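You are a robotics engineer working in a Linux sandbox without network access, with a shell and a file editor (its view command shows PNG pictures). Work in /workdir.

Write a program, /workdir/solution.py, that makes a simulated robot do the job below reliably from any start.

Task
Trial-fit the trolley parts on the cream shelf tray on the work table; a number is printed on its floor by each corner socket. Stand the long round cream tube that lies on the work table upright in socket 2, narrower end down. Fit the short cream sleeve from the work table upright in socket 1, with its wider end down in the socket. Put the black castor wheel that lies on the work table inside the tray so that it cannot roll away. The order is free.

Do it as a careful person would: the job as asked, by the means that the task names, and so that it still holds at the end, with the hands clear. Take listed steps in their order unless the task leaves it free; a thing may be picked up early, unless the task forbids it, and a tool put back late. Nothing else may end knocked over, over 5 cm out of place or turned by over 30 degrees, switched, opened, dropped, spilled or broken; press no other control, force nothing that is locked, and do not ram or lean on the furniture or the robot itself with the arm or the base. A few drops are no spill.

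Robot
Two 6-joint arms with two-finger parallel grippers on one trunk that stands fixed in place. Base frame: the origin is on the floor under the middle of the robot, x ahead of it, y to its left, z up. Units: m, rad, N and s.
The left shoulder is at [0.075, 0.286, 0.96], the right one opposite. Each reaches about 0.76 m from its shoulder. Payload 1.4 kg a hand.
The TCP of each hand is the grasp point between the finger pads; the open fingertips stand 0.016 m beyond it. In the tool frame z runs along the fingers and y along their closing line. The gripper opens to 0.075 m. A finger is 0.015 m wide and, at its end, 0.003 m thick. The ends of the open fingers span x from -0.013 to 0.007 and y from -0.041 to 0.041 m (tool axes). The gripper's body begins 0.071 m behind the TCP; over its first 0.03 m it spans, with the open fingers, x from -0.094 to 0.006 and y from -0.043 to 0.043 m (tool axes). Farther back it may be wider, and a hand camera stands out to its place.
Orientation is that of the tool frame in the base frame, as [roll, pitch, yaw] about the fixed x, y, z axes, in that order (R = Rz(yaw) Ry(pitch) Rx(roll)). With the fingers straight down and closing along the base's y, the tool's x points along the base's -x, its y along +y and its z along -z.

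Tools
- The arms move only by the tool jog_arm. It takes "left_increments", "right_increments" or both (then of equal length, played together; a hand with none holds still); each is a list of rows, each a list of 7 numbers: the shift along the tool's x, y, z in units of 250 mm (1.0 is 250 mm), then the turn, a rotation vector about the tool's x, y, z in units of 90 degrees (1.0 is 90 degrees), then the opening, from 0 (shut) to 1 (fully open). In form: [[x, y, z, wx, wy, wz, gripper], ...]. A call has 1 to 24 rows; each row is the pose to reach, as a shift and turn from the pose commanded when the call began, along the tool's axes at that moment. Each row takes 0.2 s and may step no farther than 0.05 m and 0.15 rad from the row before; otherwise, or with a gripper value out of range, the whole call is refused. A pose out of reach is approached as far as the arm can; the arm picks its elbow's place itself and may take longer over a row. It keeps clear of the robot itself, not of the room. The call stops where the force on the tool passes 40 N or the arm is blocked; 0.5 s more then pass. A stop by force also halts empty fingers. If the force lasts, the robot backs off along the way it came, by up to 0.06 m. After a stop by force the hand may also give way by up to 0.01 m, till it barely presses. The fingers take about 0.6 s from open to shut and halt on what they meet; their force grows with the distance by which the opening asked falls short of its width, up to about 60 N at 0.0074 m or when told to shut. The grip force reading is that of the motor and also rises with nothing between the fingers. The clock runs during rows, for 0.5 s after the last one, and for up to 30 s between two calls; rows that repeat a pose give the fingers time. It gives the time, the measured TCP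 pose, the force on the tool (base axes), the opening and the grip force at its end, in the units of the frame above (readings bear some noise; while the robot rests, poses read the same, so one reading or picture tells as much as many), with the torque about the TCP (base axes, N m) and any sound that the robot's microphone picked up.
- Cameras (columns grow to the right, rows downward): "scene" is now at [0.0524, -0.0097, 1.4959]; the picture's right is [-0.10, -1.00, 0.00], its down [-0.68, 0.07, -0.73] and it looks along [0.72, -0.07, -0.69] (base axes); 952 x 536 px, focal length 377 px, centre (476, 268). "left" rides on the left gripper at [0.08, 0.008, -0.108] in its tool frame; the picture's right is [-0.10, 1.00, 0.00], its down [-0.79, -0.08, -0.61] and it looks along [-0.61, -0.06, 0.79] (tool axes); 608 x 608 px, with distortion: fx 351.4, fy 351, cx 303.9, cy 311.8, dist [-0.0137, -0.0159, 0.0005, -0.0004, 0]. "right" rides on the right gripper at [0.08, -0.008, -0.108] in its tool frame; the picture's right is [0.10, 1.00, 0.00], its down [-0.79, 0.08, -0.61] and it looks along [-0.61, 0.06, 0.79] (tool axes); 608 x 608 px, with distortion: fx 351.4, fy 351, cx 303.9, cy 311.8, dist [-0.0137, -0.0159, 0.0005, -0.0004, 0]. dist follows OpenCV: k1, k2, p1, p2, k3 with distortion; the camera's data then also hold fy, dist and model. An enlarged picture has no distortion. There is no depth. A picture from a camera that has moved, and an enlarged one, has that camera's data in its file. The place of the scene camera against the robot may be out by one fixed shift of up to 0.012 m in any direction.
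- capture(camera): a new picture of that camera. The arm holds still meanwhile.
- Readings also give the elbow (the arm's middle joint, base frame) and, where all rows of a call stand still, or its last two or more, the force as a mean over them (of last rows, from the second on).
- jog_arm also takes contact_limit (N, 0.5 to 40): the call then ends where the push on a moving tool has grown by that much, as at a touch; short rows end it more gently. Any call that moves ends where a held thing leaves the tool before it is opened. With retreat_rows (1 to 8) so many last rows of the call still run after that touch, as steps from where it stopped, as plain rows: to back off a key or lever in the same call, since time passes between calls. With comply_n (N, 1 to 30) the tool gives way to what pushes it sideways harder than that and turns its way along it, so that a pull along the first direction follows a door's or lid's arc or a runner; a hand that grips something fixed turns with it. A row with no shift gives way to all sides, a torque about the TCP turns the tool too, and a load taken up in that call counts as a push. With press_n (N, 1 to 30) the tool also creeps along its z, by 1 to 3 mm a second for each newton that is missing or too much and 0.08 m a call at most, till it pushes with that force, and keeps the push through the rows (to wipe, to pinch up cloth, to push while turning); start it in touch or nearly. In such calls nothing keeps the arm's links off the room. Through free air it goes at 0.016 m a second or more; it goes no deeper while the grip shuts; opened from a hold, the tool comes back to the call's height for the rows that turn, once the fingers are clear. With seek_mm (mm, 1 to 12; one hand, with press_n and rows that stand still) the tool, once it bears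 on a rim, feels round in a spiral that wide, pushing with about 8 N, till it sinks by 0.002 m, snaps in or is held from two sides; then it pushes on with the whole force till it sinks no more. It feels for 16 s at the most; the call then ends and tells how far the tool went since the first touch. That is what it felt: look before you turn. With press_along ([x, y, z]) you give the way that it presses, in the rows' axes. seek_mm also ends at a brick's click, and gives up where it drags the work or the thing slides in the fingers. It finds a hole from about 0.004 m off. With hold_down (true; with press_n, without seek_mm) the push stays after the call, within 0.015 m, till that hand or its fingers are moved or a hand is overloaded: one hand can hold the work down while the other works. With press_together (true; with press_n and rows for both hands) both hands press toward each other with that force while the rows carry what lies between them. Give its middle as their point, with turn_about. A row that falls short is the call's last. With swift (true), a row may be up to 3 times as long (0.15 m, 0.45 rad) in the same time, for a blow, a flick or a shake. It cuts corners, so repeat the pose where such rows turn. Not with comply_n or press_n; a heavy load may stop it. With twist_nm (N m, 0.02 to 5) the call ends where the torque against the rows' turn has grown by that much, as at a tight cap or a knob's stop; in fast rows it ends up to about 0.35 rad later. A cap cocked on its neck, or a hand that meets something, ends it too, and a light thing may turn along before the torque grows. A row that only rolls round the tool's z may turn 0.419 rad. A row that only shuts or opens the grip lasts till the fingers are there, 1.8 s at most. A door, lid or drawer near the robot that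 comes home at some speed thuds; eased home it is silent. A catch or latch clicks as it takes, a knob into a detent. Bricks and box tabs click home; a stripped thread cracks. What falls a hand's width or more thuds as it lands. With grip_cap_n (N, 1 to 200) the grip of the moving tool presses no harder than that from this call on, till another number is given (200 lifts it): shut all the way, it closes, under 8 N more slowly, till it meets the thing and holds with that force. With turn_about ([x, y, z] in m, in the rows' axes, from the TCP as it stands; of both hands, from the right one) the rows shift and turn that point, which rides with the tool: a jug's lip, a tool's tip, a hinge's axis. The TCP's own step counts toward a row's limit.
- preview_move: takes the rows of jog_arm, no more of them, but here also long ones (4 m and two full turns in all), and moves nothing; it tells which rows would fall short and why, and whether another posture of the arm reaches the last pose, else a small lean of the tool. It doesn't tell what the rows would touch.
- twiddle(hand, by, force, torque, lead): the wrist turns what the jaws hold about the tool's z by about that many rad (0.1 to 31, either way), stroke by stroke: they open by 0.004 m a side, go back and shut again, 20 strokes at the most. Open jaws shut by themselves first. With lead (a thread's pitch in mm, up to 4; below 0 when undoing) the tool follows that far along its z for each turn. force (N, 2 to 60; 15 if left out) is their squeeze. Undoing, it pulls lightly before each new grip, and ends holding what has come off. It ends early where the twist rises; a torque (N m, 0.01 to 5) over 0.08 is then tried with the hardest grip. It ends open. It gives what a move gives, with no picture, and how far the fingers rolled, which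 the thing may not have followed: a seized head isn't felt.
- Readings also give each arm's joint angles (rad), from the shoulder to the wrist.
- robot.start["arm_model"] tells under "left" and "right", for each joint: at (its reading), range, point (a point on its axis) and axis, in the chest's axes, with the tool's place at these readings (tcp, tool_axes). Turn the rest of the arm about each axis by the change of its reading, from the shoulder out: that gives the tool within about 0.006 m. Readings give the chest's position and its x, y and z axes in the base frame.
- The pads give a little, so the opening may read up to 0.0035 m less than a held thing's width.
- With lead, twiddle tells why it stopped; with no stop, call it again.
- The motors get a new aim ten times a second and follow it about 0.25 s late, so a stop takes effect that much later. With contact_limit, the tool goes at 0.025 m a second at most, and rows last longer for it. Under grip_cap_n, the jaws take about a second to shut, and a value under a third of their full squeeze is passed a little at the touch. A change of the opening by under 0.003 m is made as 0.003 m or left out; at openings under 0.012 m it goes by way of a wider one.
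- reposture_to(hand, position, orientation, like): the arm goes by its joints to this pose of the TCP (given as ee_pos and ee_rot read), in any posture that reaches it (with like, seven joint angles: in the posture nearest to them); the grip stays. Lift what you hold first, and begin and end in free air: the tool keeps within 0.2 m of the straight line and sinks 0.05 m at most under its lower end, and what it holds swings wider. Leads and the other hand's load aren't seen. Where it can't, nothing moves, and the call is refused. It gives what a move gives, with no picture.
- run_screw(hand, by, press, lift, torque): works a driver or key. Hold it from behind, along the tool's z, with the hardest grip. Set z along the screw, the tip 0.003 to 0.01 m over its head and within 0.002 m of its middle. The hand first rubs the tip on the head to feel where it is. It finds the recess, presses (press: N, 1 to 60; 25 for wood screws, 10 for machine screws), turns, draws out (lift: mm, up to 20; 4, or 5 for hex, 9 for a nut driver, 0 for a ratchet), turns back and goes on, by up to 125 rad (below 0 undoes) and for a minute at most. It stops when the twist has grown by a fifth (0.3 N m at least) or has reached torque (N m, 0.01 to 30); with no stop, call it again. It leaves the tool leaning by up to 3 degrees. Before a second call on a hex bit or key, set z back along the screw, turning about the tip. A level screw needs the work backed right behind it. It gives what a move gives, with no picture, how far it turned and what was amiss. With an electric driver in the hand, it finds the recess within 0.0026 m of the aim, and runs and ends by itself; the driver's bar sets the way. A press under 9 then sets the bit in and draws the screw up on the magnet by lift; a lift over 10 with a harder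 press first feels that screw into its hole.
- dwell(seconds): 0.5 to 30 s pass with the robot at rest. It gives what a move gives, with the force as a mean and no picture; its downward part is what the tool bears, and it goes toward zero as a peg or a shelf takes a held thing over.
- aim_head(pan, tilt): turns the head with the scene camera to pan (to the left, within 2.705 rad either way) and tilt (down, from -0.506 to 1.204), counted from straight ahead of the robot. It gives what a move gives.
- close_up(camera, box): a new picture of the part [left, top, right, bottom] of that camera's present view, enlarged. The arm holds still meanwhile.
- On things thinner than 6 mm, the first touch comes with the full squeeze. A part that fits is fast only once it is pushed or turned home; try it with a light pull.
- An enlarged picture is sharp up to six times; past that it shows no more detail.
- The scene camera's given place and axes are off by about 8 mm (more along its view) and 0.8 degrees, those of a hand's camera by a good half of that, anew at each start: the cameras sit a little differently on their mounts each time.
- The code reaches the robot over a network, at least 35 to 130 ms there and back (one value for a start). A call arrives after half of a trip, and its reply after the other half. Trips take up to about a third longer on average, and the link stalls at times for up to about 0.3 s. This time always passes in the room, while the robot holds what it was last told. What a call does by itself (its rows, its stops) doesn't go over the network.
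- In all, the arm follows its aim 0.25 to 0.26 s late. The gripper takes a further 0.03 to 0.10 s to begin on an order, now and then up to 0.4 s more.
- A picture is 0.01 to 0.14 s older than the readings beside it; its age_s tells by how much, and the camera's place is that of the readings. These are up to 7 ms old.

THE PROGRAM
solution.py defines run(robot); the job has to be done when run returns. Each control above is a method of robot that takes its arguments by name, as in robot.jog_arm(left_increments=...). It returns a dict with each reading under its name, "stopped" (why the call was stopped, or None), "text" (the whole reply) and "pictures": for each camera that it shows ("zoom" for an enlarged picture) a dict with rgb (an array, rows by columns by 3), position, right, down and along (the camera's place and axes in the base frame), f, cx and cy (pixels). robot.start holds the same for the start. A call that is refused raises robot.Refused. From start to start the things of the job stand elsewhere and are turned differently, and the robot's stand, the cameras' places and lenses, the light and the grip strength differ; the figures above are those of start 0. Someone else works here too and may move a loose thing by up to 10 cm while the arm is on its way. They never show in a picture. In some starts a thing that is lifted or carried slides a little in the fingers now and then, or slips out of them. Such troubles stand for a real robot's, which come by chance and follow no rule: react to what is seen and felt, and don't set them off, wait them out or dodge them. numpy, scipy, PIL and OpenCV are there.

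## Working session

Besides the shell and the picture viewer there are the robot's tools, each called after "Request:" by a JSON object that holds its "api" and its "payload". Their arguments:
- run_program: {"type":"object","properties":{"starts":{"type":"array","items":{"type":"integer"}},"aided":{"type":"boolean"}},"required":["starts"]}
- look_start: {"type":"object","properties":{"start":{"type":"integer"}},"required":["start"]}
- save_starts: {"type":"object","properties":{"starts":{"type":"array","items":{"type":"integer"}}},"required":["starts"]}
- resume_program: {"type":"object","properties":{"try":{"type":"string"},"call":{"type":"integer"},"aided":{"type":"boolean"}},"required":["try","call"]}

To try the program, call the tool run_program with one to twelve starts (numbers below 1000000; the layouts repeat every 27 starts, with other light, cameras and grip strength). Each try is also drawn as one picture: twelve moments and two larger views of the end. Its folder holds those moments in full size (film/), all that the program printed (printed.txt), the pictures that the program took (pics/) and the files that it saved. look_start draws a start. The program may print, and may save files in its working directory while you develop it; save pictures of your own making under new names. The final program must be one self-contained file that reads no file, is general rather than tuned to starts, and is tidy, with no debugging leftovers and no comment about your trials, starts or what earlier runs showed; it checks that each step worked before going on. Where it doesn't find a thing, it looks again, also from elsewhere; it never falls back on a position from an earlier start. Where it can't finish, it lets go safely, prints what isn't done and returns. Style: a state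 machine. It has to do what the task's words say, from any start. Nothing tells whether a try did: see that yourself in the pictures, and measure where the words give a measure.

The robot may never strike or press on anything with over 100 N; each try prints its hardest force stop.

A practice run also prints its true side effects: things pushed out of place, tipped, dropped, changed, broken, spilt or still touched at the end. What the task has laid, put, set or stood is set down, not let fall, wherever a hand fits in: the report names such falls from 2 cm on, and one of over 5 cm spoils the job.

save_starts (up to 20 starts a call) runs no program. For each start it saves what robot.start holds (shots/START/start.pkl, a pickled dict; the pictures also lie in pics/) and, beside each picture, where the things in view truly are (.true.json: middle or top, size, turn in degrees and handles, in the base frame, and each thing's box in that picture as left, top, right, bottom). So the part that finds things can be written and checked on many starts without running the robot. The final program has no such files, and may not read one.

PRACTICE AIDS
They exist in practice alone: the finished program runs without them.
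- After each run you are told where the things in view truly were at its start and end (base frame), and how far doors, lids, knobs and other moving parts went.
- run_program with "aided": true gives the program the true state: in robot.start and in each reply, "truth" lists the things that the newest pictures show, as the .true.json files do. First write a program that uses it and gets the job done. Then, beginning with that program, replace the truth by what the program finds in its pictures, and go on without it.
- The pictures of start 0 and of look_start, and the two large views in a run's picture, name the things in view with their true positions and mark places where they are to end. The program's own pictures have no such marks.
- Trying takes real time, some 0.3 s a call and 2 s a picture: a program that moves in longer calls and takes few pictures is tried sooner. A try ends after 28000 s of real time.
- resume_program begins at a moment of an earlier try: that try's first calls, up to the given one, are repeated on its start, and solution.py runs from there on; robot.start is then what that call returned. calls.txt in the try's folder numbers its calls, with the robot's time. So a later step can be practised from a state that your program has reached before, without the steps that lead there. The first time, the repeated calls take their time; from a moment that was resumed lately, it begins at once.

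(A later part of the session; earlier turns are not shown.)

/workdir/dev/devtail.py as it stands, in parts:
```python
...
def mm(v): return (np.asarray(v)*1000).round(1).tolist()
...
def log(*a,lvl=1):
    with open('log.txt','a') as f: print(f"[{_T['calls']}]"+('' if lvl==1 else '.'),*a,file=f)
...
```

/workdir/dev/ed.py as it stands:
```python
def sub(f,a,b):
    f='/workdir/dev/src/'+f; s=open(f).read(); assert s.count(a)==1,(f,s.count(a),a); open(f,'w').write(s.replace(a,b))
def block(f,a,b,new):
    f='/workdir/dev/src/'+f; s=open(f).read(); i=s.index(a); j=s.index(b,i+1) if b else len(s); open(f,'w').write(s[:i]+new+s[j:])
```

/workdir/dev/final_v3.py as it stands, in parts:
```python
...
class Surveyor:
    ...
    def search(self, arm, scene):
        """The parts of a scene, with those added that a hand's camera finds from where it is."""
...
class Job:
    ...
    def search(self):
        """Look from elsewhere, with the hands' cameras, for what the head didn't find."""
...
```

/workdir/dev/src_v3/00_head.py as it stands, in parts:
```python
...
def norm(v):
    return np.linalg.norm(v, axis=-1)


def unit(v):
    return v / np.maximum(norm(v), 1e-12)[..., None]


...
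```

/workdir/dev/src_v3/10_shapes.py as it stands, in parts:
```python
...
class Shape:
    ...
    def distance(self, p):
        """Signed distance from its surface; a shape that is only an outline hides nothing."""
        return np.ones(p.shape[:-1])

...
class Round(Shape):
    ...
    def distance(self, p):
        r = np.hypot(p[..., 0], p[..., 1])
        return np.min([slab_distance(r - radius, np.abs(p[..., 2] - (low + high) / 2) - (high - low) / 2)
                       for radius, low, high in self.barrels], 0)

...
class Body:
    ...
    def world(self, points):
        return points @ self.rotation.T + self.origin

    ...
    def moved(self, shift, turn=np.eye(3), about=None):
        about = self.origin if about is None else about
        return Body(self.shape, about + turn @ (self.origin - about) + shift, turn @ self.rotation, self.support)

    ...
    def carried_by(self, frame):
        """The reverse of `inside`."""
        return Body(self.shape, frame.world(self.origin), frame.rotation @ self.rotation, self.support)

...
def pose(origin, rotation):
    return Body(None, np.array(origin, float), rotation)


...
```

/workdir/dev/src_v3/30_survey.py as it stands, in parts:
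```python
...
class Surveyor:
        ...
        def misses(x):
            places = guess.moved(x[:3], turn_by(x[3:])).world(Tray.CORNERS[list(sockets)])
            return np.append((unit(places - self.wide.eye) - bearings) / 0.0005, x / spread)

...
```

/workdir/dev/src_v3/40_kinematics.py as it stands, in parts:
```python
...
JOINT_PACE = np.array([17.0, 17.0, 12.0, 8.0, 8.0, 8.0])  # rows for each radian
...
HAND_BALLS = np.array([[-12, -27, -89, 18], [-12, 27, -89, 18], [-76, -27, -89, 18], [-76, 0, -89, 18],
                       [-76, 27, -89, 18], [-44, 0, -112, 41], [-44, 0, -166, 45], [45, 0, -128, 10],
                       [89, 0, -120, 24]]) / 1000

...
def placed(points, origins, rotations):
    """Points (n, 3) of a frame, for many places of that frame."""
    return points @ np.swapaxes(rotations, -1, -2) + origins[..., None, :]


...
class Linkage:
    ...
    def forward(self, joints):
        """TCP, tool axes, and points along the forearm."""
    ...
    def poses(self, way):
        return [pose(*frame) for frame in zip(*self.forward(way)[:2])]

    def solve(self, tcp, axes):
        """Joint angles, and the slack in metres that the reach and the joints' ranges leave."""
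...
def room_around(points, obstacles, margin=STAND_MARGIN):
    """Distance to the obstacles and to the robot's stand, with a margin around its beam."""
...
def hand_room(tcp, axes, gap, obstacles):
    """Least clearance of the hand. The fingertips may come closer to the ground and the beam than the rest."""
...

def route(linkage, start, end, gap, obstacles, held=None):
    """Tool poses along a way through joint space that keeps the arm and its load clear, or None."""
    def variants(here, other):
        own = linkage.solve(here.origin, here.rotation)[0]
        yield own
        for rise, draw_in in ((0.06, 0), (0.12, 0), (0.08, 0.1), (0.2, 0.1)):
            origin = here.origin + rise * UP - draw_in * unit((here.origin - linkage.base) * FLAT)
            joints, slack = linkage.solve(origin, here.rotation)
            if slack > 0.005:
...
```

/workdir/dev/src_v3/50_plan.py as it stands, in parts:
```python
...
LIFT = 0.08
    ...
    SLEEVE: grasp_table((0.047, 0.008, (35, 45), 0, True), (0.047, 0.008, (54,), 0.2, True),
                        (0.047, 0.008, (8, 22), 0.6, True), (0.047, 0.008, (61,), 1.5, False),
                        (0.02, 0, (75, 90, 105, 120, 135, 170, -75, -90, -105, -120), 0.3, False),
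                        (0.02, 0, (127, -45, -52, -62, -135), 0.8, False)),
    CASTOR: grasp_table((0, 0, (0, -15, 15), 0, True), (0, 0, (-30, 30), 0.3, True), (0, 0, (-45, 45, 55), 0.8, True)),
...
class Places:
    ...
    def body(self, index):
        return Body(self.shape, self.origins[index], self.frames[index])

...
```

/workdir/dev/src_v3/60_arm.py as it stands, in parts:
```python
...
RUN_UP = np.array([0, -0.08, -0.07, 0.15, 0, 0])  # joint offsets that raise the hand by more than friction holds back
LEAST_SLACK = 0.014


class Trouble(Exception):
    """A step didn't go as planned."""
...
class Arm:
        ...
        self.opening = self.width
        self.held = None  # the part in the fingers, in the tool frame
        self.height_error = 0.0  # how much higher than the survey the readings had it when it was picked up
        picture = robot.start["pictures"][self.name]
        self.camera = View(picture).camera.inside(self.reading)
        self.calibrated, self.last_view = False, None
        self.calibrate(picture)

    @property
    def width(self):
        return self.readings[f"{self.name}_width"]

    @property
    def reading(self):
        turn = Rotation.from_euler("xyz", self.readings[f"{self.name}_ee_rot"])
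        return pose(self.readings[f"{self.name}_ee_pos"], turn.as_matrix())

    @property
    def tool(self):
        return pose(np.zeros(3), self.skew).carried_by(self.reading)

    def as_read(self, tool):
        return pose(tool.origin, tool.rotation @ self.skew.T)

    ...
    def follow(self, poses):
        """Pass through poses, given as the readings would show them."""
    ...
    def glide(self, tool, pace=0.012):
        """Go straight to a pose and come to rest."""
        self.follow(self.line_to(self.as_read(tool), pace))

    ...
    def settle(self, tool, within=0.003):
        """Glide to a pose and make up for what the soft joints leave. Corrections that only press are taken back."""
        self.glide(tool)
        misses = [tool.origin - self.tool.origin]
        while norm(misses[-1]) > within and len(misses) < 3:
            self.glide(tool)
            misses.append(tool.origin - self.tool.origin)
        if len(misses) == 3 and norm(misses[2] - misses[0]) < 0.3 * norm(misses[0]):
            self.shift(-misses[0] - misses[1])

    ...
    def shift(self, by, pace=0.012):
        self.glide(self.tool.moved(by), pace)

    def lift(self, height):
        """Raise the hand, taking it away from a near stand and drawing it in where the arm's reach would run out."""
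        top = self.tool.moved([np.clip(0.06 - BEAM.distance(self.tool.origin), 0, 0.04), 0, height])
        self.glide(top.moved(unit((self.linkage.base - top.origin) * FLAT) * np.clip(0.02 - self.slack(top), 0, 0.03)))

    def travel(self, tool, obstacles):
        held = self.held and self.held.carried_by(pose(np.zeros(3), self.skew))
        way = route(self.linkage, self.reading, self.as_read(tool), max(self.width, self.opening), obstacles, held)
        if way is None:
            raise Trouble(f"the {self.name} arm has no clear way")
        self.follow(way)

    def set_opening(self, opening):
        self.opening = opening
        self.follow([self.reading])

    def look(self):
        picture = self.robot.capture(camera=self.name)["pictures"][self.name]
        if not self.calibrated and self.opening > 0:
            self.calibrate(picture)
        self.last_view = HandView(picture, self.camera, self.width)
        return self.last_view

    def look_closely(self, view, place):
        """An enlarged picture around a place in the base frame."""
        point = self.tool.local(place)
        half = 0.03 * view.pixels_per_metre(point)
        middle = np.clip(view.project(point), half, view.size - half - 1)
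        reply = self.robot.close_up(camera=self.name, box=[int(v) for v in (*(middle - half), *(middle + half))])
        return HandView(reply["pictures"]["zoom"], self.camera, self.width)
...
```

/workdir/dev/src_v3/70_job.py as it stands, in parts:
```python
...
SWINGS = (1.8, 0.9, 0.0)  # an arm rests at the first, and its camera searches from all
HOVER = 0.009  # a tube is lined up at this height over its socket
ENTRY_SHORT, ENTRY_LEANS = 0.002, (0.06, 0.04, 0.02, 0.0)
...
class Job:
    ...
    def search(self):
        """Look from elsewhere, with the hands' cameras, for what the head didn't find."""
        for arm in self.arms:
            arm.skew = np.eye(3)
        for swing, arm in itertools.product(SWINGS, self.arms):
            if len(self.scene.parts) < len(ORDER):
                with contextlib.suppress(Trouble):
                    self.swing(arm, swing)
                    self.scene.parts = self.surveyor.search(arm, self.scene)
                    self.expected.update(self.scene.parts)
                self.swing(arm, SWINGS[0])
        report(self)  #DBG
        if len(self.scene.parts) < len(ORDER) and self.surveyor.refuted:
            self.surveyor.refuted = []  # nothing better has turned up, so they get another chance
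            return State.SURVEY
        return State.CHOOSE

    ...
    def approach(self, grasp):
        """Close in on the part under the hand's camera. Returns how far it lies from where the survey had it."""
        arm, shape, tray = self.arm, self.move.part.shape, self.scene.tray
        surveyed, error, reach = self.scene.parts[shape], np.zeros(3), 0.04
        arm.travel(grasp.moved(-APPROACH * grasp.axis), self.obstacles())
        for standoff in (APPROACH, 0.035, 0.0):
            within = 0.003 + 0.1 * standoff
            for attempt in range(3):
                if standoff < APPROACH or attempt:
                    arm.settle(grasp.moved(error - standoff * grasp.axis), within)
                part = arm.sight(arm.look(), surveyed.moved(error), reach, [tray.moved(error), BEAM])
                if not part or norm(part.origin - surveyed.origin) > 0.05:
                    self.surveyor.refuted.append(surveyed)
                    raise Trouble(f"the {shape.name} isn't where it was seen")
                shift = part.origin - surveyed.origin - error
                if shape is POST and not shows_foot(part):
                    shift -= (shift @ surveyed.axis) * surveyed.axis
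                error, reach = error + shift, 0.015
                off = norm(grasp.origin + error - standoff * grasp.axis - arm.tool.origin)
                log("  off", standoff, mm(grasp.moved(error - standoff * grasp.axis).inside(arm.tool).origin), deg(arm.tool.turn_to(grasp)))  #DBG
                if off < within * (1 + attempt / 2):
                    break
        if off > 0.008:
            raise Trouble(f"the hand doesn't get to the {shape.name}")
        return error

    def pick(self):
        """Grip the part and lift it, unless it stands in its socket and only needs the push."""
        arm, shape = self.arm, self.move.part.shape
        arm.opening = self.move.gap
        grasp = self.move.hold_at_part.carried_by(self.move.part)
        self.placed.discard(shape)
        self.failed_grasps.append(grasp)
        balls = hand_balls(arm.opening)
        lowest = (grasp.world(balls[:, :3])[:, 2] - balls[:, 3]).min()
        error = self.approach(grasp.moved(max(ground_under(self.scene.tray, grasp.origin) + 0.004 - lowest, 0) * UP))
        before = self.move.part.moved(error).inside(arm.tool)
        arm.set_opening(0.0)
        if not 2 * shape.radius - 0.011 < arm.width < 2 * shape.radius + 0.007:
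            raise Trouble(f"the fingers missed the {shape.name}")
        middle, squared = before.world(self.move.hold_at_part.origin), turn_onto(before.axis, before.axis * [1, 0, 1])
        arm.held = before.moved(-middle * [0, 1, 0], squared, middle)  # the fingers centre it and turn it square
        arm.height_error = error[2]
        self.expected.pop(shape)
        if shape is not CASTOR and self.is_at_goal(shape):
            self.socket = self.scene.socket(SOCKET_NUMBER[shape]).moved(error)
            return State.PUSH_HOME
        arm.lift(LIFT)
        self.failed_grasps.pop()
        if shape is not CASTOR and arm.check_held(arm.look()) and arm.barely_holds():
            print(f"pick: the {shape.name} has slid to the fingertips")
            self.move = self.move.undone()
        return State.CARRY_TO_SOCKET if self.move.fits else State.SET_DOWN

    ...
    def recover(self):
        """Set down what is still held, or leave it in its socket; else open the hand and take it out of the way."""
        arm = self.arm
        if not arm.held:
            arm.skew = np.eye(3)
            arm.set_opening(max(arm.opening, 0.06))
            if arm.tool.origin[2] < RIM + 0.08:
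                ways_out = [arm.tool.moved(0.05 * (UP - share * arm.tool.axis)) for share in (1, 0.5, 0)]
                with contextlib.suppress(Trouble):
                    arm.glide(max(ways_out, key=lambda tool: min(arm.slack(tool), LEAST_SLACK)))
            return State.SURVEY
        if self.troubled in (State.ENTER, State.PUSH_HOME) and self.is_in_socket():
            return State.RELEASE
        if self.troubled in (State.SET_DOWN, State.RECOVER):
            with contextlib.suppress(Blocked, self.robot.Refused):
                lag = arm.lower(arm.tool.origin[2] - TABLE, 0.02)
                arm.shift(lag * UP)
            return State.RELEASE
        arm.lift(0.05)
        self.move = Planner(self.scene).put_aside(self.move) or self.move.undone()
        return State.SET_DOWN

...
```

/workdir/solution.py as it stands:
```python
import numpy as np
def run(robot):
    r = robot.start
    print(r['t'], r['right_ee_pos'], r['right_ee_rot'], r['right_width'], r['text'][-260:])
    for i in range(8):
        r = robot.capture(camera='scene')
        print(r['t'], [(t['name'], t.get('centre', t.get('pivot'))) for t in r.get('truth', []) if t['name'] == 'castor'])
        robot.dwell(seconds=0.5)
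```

Request:
{"api": "resume_program", "payload": {"try": "042_start1032", "call": 37, "aided": true}}

```text
start 1032: the program crashed; ended at 56 s after 1 calls; force stops 0; side effects: castor on the floor; picture: runs/046_start1032/film.png
truly, at the start (base frame, m): trolley post middle [0.652, -0.321, 0.777], turned -124.0 degrees; shelf tray socket number 2 top [0.525, -0.095, 0.785], turned -87.0 degrees; castor middle [0.496, -0.335, 0.768], turned 140.0 degrees; castor wheel middle [0.473, -0.352, 0.799], turned to 57.9 degrees (shut 0.0, open 360.0); castor wheel middle [0.463, -0.359, 0.778], turned to 58.6 degrees (shut 0.0, open 360.0); castor swivel middle [0.474, -0.35, 0.784], turned to -8.3 degrees (shut 0.0, open 360.0)
truly, at the end (base frame, m): trolley post middle [0.652, -0.321, 0.777], turned -124.0 degrees; shelf tray socket number 2 top [0.525, -0.095, 0.785], turned -87.0 degrees; castor middle [0.37, -0.407, 0.272], turned 61.0 degrees; shelf tray top [0.764, 0.085, 0.771], turned -87.0 degrees; short sleeve middle [0.671, 0.398, 0.787], turned 66.0 degrees; shelf tray socket number 1 top [0.504, 0.234, 0.785], turned -87.0 degrees
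truly, parts that move: castor wheel turns from 0 (shut) to 360 (open) degrees: 57.9 at the start, 57.9 to 58.6 on the way, 57.9 at the end; castor swivel turns from 0 (shut) to 360 (open) degrees: -8.3 at the start, -8.4 to -8.3 on the way, -8.4 at the end; castor wheel turns from 0 (shut) to 360 (open) degrees: 59.2 at the start, 58.1 to 59.2 on the way, 58.1 at the end; castor wheel turns from 0 (shut) to 360 (open) degrees: 59.2 at the start, 58.1 to 59.2 on the way, 58.1 at the end
56.4 [0.5021, -0.2815, 0.8866] [-3.051, 0.377, -2.651] 0.0 
chest position: [-0.0002, -0.0001, 0.9601]
chest axes: [[1.0, 0.0, 0.0], [0.0, 1.0, 0.0], [0.0, 0.0, 1.0]]
head pan, tilt: [-0.002, 0.92]
heard: thud, thud
stopped in row 9 (right hand): the held thing left the tool; the commanded pose is now the measured one
Traceback (most recent call last):
  File "solution.py", line 7, in run
    print(r['t'], [(t['name'], t.get('centre', t.get('pivot'))) for t in r.get('truth', []) if t['name'] == 'castor'])
          ~^^^^^
KeyError: 't'
```

View /tmp/m1.png

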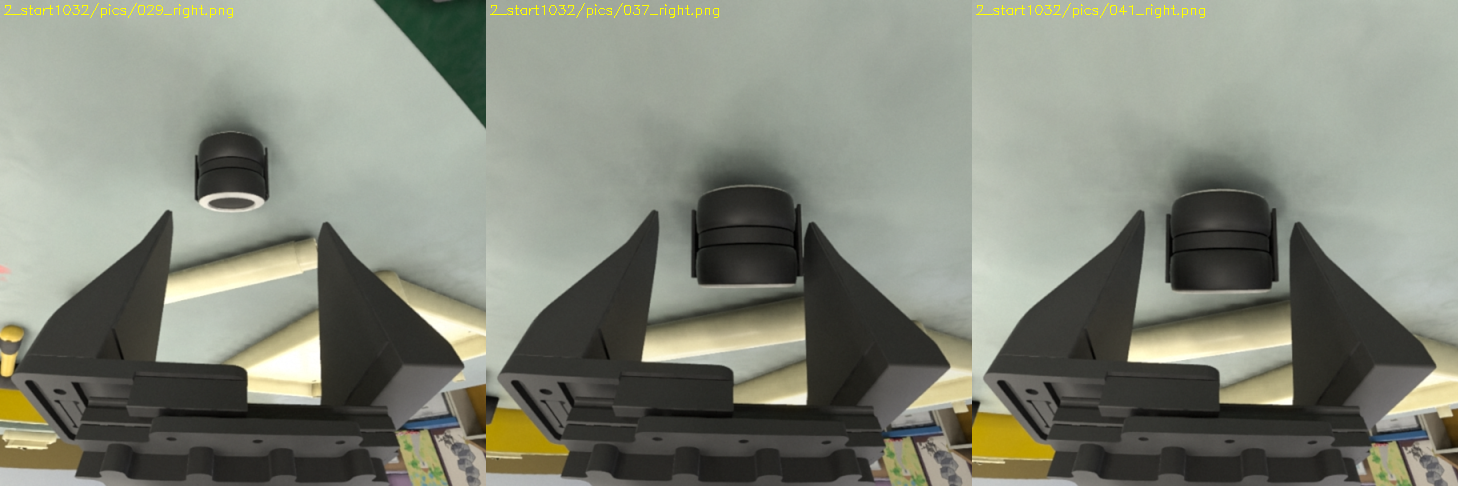

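```bash
cd /workdir; cp dev/final_v3.py solution.py; cat > dev/t35.py <<'E'
import glob,re,numpy as np,json
for f in sorted(glob.glob('/workdir/runs/0[1-4]*/log.txt')):
    L=open(f).read().split('\n'); state=None; pos={}; pend=None; row=None
    for i,l in enumerate(L):
        m=re.search(r'== (\w+)',l)
        if m and m.group(1)!='RECOVER': state=m.group(1)
        m=re.search(r'TEXT stopped in row (\d+)',l)
        if m: row=int(m.group(1))
        m=re.search(r'\]\s+(castor wheel|short sleeve|trolley post) (\[.*?\]) q \S+ lean (\S+)',l)
        if m:
            p=np.array(json.loads(m.group(2)))
            if pend and pend[0]==m.group(1):
                print(*pend[1:],'moved',(p-pos[m.group(1)]).round().tolist(),'lean',m.group(3)); pend=None
            pos[m.group(1)]=p
        m=re.search(r'TROUBLE the (.*) left the fingers',l)
        if m:
            n={'long tube':'trolley post'}.get(m.group(1),m.group(1)); pend=(n,n[:6],f.split('/')[3],state,'row',row,L[i-1][L[i-1].find('jog'):][:70])
E
python dev/t35.py | sort | cut -c1-190 | grep -v "^troll"; python dev/t35.py | grep -c "^troll"; cat runs/03[14]*/printed.txt runs/042*/printed.txt | grep "left the fingers" | sort | uniq -c
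```

```text
castor 015_start22 PICK row None   moved [-24.0, -45.0, -7.0] lean 89.3
castor 030_start107 SET_DOWN row 16 jog 24 [52.3, 244.1, 73.1] miss [11.4, -103.5, -27.9] [0.3, -0.3, 0.1] moved [75.0, 178.0, -2.0] lean 85.5
castor 030_start85 PICK row 8 jog 8 [0.0, 0.0, 80.0] miss [-1.6, 0.4, -4.5] [-0.7, -0.3, -0.3] moved [4.0, 67.0, 2.0] lean 0.6
29
      1 carry_to_socket: the long tube left the fingers
      1 carry_to_socket: the short sleeve left the fingers
      3 pick: the castor wheel left the fingers
      6 pick: the long tube left the fingers
      1 set_down: the castor wheel left the fingers
      2 set_down: the long tube left the fingers
```

```bash
cd /workdir/dev; python - <<'E'
from ed import sub, block
sub('40_kinematics.py','''                       [-76, 27, -89, 18], [-44, 0, -112, 41], [-44, 0, -166, 45], [45, 0, -128, 10],
                       [89, 0, -120, 24]]) / 1000''','''                       [-76, 27, -89, 18], [-87, -36, -78, 10], [-87, 0, -78, 10], [-87, 36, -78, 10],
                       [-44, 0, -112, 41], [-44, 0, -166, 45], [45, 0, -128, 10], [89, 0, -120, 24]]) / 1000''')
block('40_kinematics.py','def route(',None,'''def arm_room(linkage, joints, gap, obstacles, held):
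    """Least clearance of the hand, the forearm and the load in each posture. A load bulges sideways, not downward."""
    tcp, axes, forearm = linkage.forward(joints)
    least = np.minimum(hand_room(tcp, axes, gap, obstacles), room_around(forearm, obstacles).min(-1) - 0.045)
    if not held:
        return least
    load = placed(held.world(held.shape.spine), tcp, axes) + held.shape.bulge * UP
    to_arm = norm(load[..., None, :] - forearm[..., None, :, :]).min(-1) - 0.03
    around = np.min([room_around(load, obstacles), load[..., 2] - TABLE, to_arm], 0)
    return np.minimum(least, around.min(-1) - held.shape.radius - held.shape.bulge)


def route(linkage, start, end, gap, obstacles, held=None):
    """Tool poses along a way through joint space that keeps the arm and its load clear, or None."""
    def variants(here, other):
        own = linkage.solve(here.origin, here.rotation)[0]
        yield own
        for rise, draw_in in ((0.025, 0), (0.06, 0), (0.12, 0), (0.08, 0.1), (0.2, 0.1)):
            origin = here.origin + rise * UP - draw_in * unit((here.origin - linkage.base) * FLAT)
            joints, slack = linkage.solve(origin, here.rotation)
            if slack > 0.005:
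                yield joints
        yield np.append(own[0], linkage.solve(other.origin, other.rotation)[0][1:])

    def room(joints):
        return arm_room(linkage, joints, gap, obstacles, held).min()

    starts, ends = list(variants(start, end)), list(variants(end, start))
    wanted = min(0.035, 0.9 * room(np.array([starts[0], ends[0]])) - 0.002)
    ways = []
    for a, b in itertools.product(starts, ends):
        stops = [starts[0], a, b, ends[0]]
        legs = [np.linspace(p, q, int(np.ceil(np.abs(q - p) @ JOINT_PACE)) + 1)[1:] for p, q in zip(stops, stops[1:])]
        ways.append(np.vstack([*legs, ends[0]]))
    ways.sort(key=len)
    best, best_room = None, min(0.005, wanted - 0.005)
    for way in ways:
        least = room(way)
        if least > best_room:
            best, best_room = way, least
        if least >= wanted:
            break
    return None if best is None else linkage.poses(best)


''')
sub('50_plan.py','''(0.047, 0.008, (61,), 1.5, False),
''','''(0.047, 0.008, (61,), 1.5, False),
                        (0.047, 0.008, (-15, -30, -42), 0.6, False),
''')
sub('60_arm.py','''LEAST_SLACK = 0.014
''','''LEAST_SLACK = 0.014
BEARING = 8.0  # an upward force on the hand that is more than the joints' friction
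''')
sub('60_arm.py','''    @property
    def reading(self):''','''    @property
    def bears(self):
        return self.readings[f"{self.name}_contact_force"][2] > BEARING

    @property
    def reading(self):''')
sub('60_arm.py','''        while norm(misses[-1]) > within and len(misses) < 3:''','''        while norm(misses[-1]) > within and len(misses) < 3 and not self.bears:''')
block('60_arm.py','    def lift(self, height):','    def set_opening(','''    def lift(self, height):
        """Raise the hand, taking it away from a near stand and drawing it in where the arm's reach would run out."""
        top, away = self.tool.moved(height * UP), np.clip(0.06 - BEAM.distance(self.tool.origin), 0, 0.04)
        if away > 0:
            self.shift([away, 0, away / 2])
        inward = unit((self.linkage.base - top.origin) * FLAT) * np.clip(0.02 - self.slack(top), 0, 0.03)
        self.glide(top.moved(inward + [away, 0, 0]))

    def withdraw(self):
        """Take the open hand back the way it came, and then up as the joints allow."""
        self.shift(-0.025 * self.tool.axis)
        ways_out = [self.tool.moved(0.04 * (UP - share * self.tool.axis)) for share in (1, 0.5, 0)]
        self.glide(max(ways_out, key=lambda tool: min(self.slack(tool), LEAST_SLACK)))

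    def room_at(self, tool, obstacles):
        joints = self.linkage.solve(tool.origin, tool.rotation)[0]
        return arm_room(self.linkage, joints, self.width, obstacles, self.held)

    def travel(self, tool, obstacles):
        held = self.held and self.held.carried_by(pose(np.zeros(3), self.skew))
        if held:
            obstacles = [body.moved(max(self.height_error, 0) * UP) for body in obstacles]
        way = route(self.linkage, self.reading, self.as_read(tool), max(self.width, self.opening), obstacles, held)
        if way is None:
            raise Trouble(f"the {self.name} arm has no clear way")
        log("  way", mm([p.origin[2] for p in way[::4]]), "height error", mm(self.height_error), lvl=2) if held else None  #DBG
        self.follow(way)

''')
sub('70_job.py','''                if off < within * (1 + attempt / 2):
                    break
        if off > 0.008:
            raise Trouble(f"the hand doesn't get to the {shape.name}")
''','''                if off < within * (1 + attempt / 2) or arm.bears:
                    break
            if off > within + 0.005:
                raise Trouble(f"the hand doesn't get to the {shape.name}")
''')
sub('70_job.py','''        arm.lift(LIFT)
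''','''        has_room = arm.room_at(arm.tool.moved(LOW_LIFT * UP), self.obstacles()) > 0.03
        arm.lift(LOW_LIFT if shape is CASTOR and has_room else LIFT)
''')
sub('70_job.py','''HOVER = 0.009''','''LOW_LIFT = 0.045  # the castor is carried low, since it would roll far from a fall
HOVER = 0.009''')
sub('70_job.py','''                ways_out = [arm.tool.moved(0.05 * (UP - share * arm.tool.axis)) for share in (1, 0.5, 0)]
                with contextlib.suppress(Trouble):
                    arm.glide(max(ways_out, key=lambda tool: min(arm.slack(tool), LEAST_SLACK)))
''','''                with contextlib.suppress(Trouble):
                    arm.withdraw()
''')
E
./build.sh; (python t4.py $(seq 0 13) > /tmp/a5.txt &  python t4.py $(seq 14 26) > /tmp/b5.txt; wait); cat /tmp/a5.txt /tmp/b5.txt > /tmp/o5; f(){ sed -E 's/\([0-9,]+\)//g; s/ [0-9]+s$//' $1; }; diff <(f /tmp/o4) <(f /tmp/o5); grep -c "XXX\|NONE\|NOSHIFT" /tmp/o5; wc -l /tmp/o5; sed -n 1,60p t29.py
```

```text
2077 ../solution.py
0
27 /tmp/o5
from t28 import *
from sc import load_scene
N={s.name:s for s in ORDER}
for f in sys.argv[1:]:
    d=pickle.load(open(f,'rb')); sc=load_scene(f); sh=N[d.get('shape','short sleeve')]; j2=job_of(sc,[N[p] for p in d.get('placed',['castor wheel'])]); out=[]; nb=sc.parts[sh]
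    while len(out)<8 and not j2.is_done(sh):
        x=step(j2)
        if not x or (x!='T' and x[:2]!=sh.name[:2]): break
        out.append(x+(f'{np.degrees(GRASPS[sh][j2.move.grasp][2]):.0f}' if x!='T' else ''))
    c=nb.world(sh.spine).mean(0)
    print(f.split('/')[-1][:-4],'OK' if j2.is_done(sh) else 'FAIL',c[:2].round(3),round(nb.heading,2),round(nb.lean,2),'in' if sc.rides(nb) else 'out','dist',[round(norm((c-L.base)[:2]),3) for L in LINKAGES],' '.join(out),flush=True)
```

```bash
cd /workdir; ls; ls dev; wc -l solution.py dev/src/*.py; cat dev/build.sh; cat dev/hook_resume.py
```

```text
__pycache__
dev
pics
runs
shots
solution.py
start0
build.sh
cal.py
cal2.py
dbg.py
devtail.py
ed.py
feas.py
final_v2.py
final_v3.py
hh.py
hook_bright.py
hook_drop.py
hook_probe.py
hook_resume.py
kin.py
layouts.py
lg.sh
sc.py
src
src_027
src_v1
src_v2
src_v3
st.py
sv.py
t1.py
t10.py
t11.py
t12.py
t13.py
t14.py
t15.py
t16.py
t17.py
t18.py
t19.py
t2.py
t20.py
t21.py
t22.py
t23.py
t24.py
t25.py
t26.py
t27.py
t28.py
t29.py
t3.py
t30.py
t31.py
t32.py
t33.py
t34.py
t35.py
t4.py
t5.py
t6.py
t7.py
t8.py
t9.py
x1.py
x2.py
x3.py
x4.py
x5.py
x6.py
x7.py
x8.py
xlib.py
  2077 solution.py
    66 dev/src/00_head.py
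   247 dev/src/10_shapes.py
   257 dev/src/20_vision.py
   354 dev/src/30_survey.py
   150 dev/src/40_kinematics.py
   270 dev/src/50_plan.py
   282 dev/src/60_arm.py
   403 dev/src/70_job.py
  4106 total
#!/bin/bash
# build.sh [final]
cd /workdir/dev
if [ "$1" = final ]; then cat src/*.py | grep -v '#DBG' > ../solution.py; else cat src/*.py devtail.py > ../solution.py; fi
python -m py_compile ../solution.py && wc -l ../solution.py

_run2 = run
def run(robot):
    r = robot.jog_arm(left_increments=[[0,0,0,0,0,0,1]], right_increments=[[0,0,0,0,0,0,1]])
    start = dict(r); start['pictures'] = {c: robot.capture(camera=c)['pictures'][c] for c in ('left', 'right')}
    class P:
        Refused = robot.Refused
        def __getattr__(s, n): return getattr(robot, n)
    p = P(); p.start = start
    _run2(p)
```

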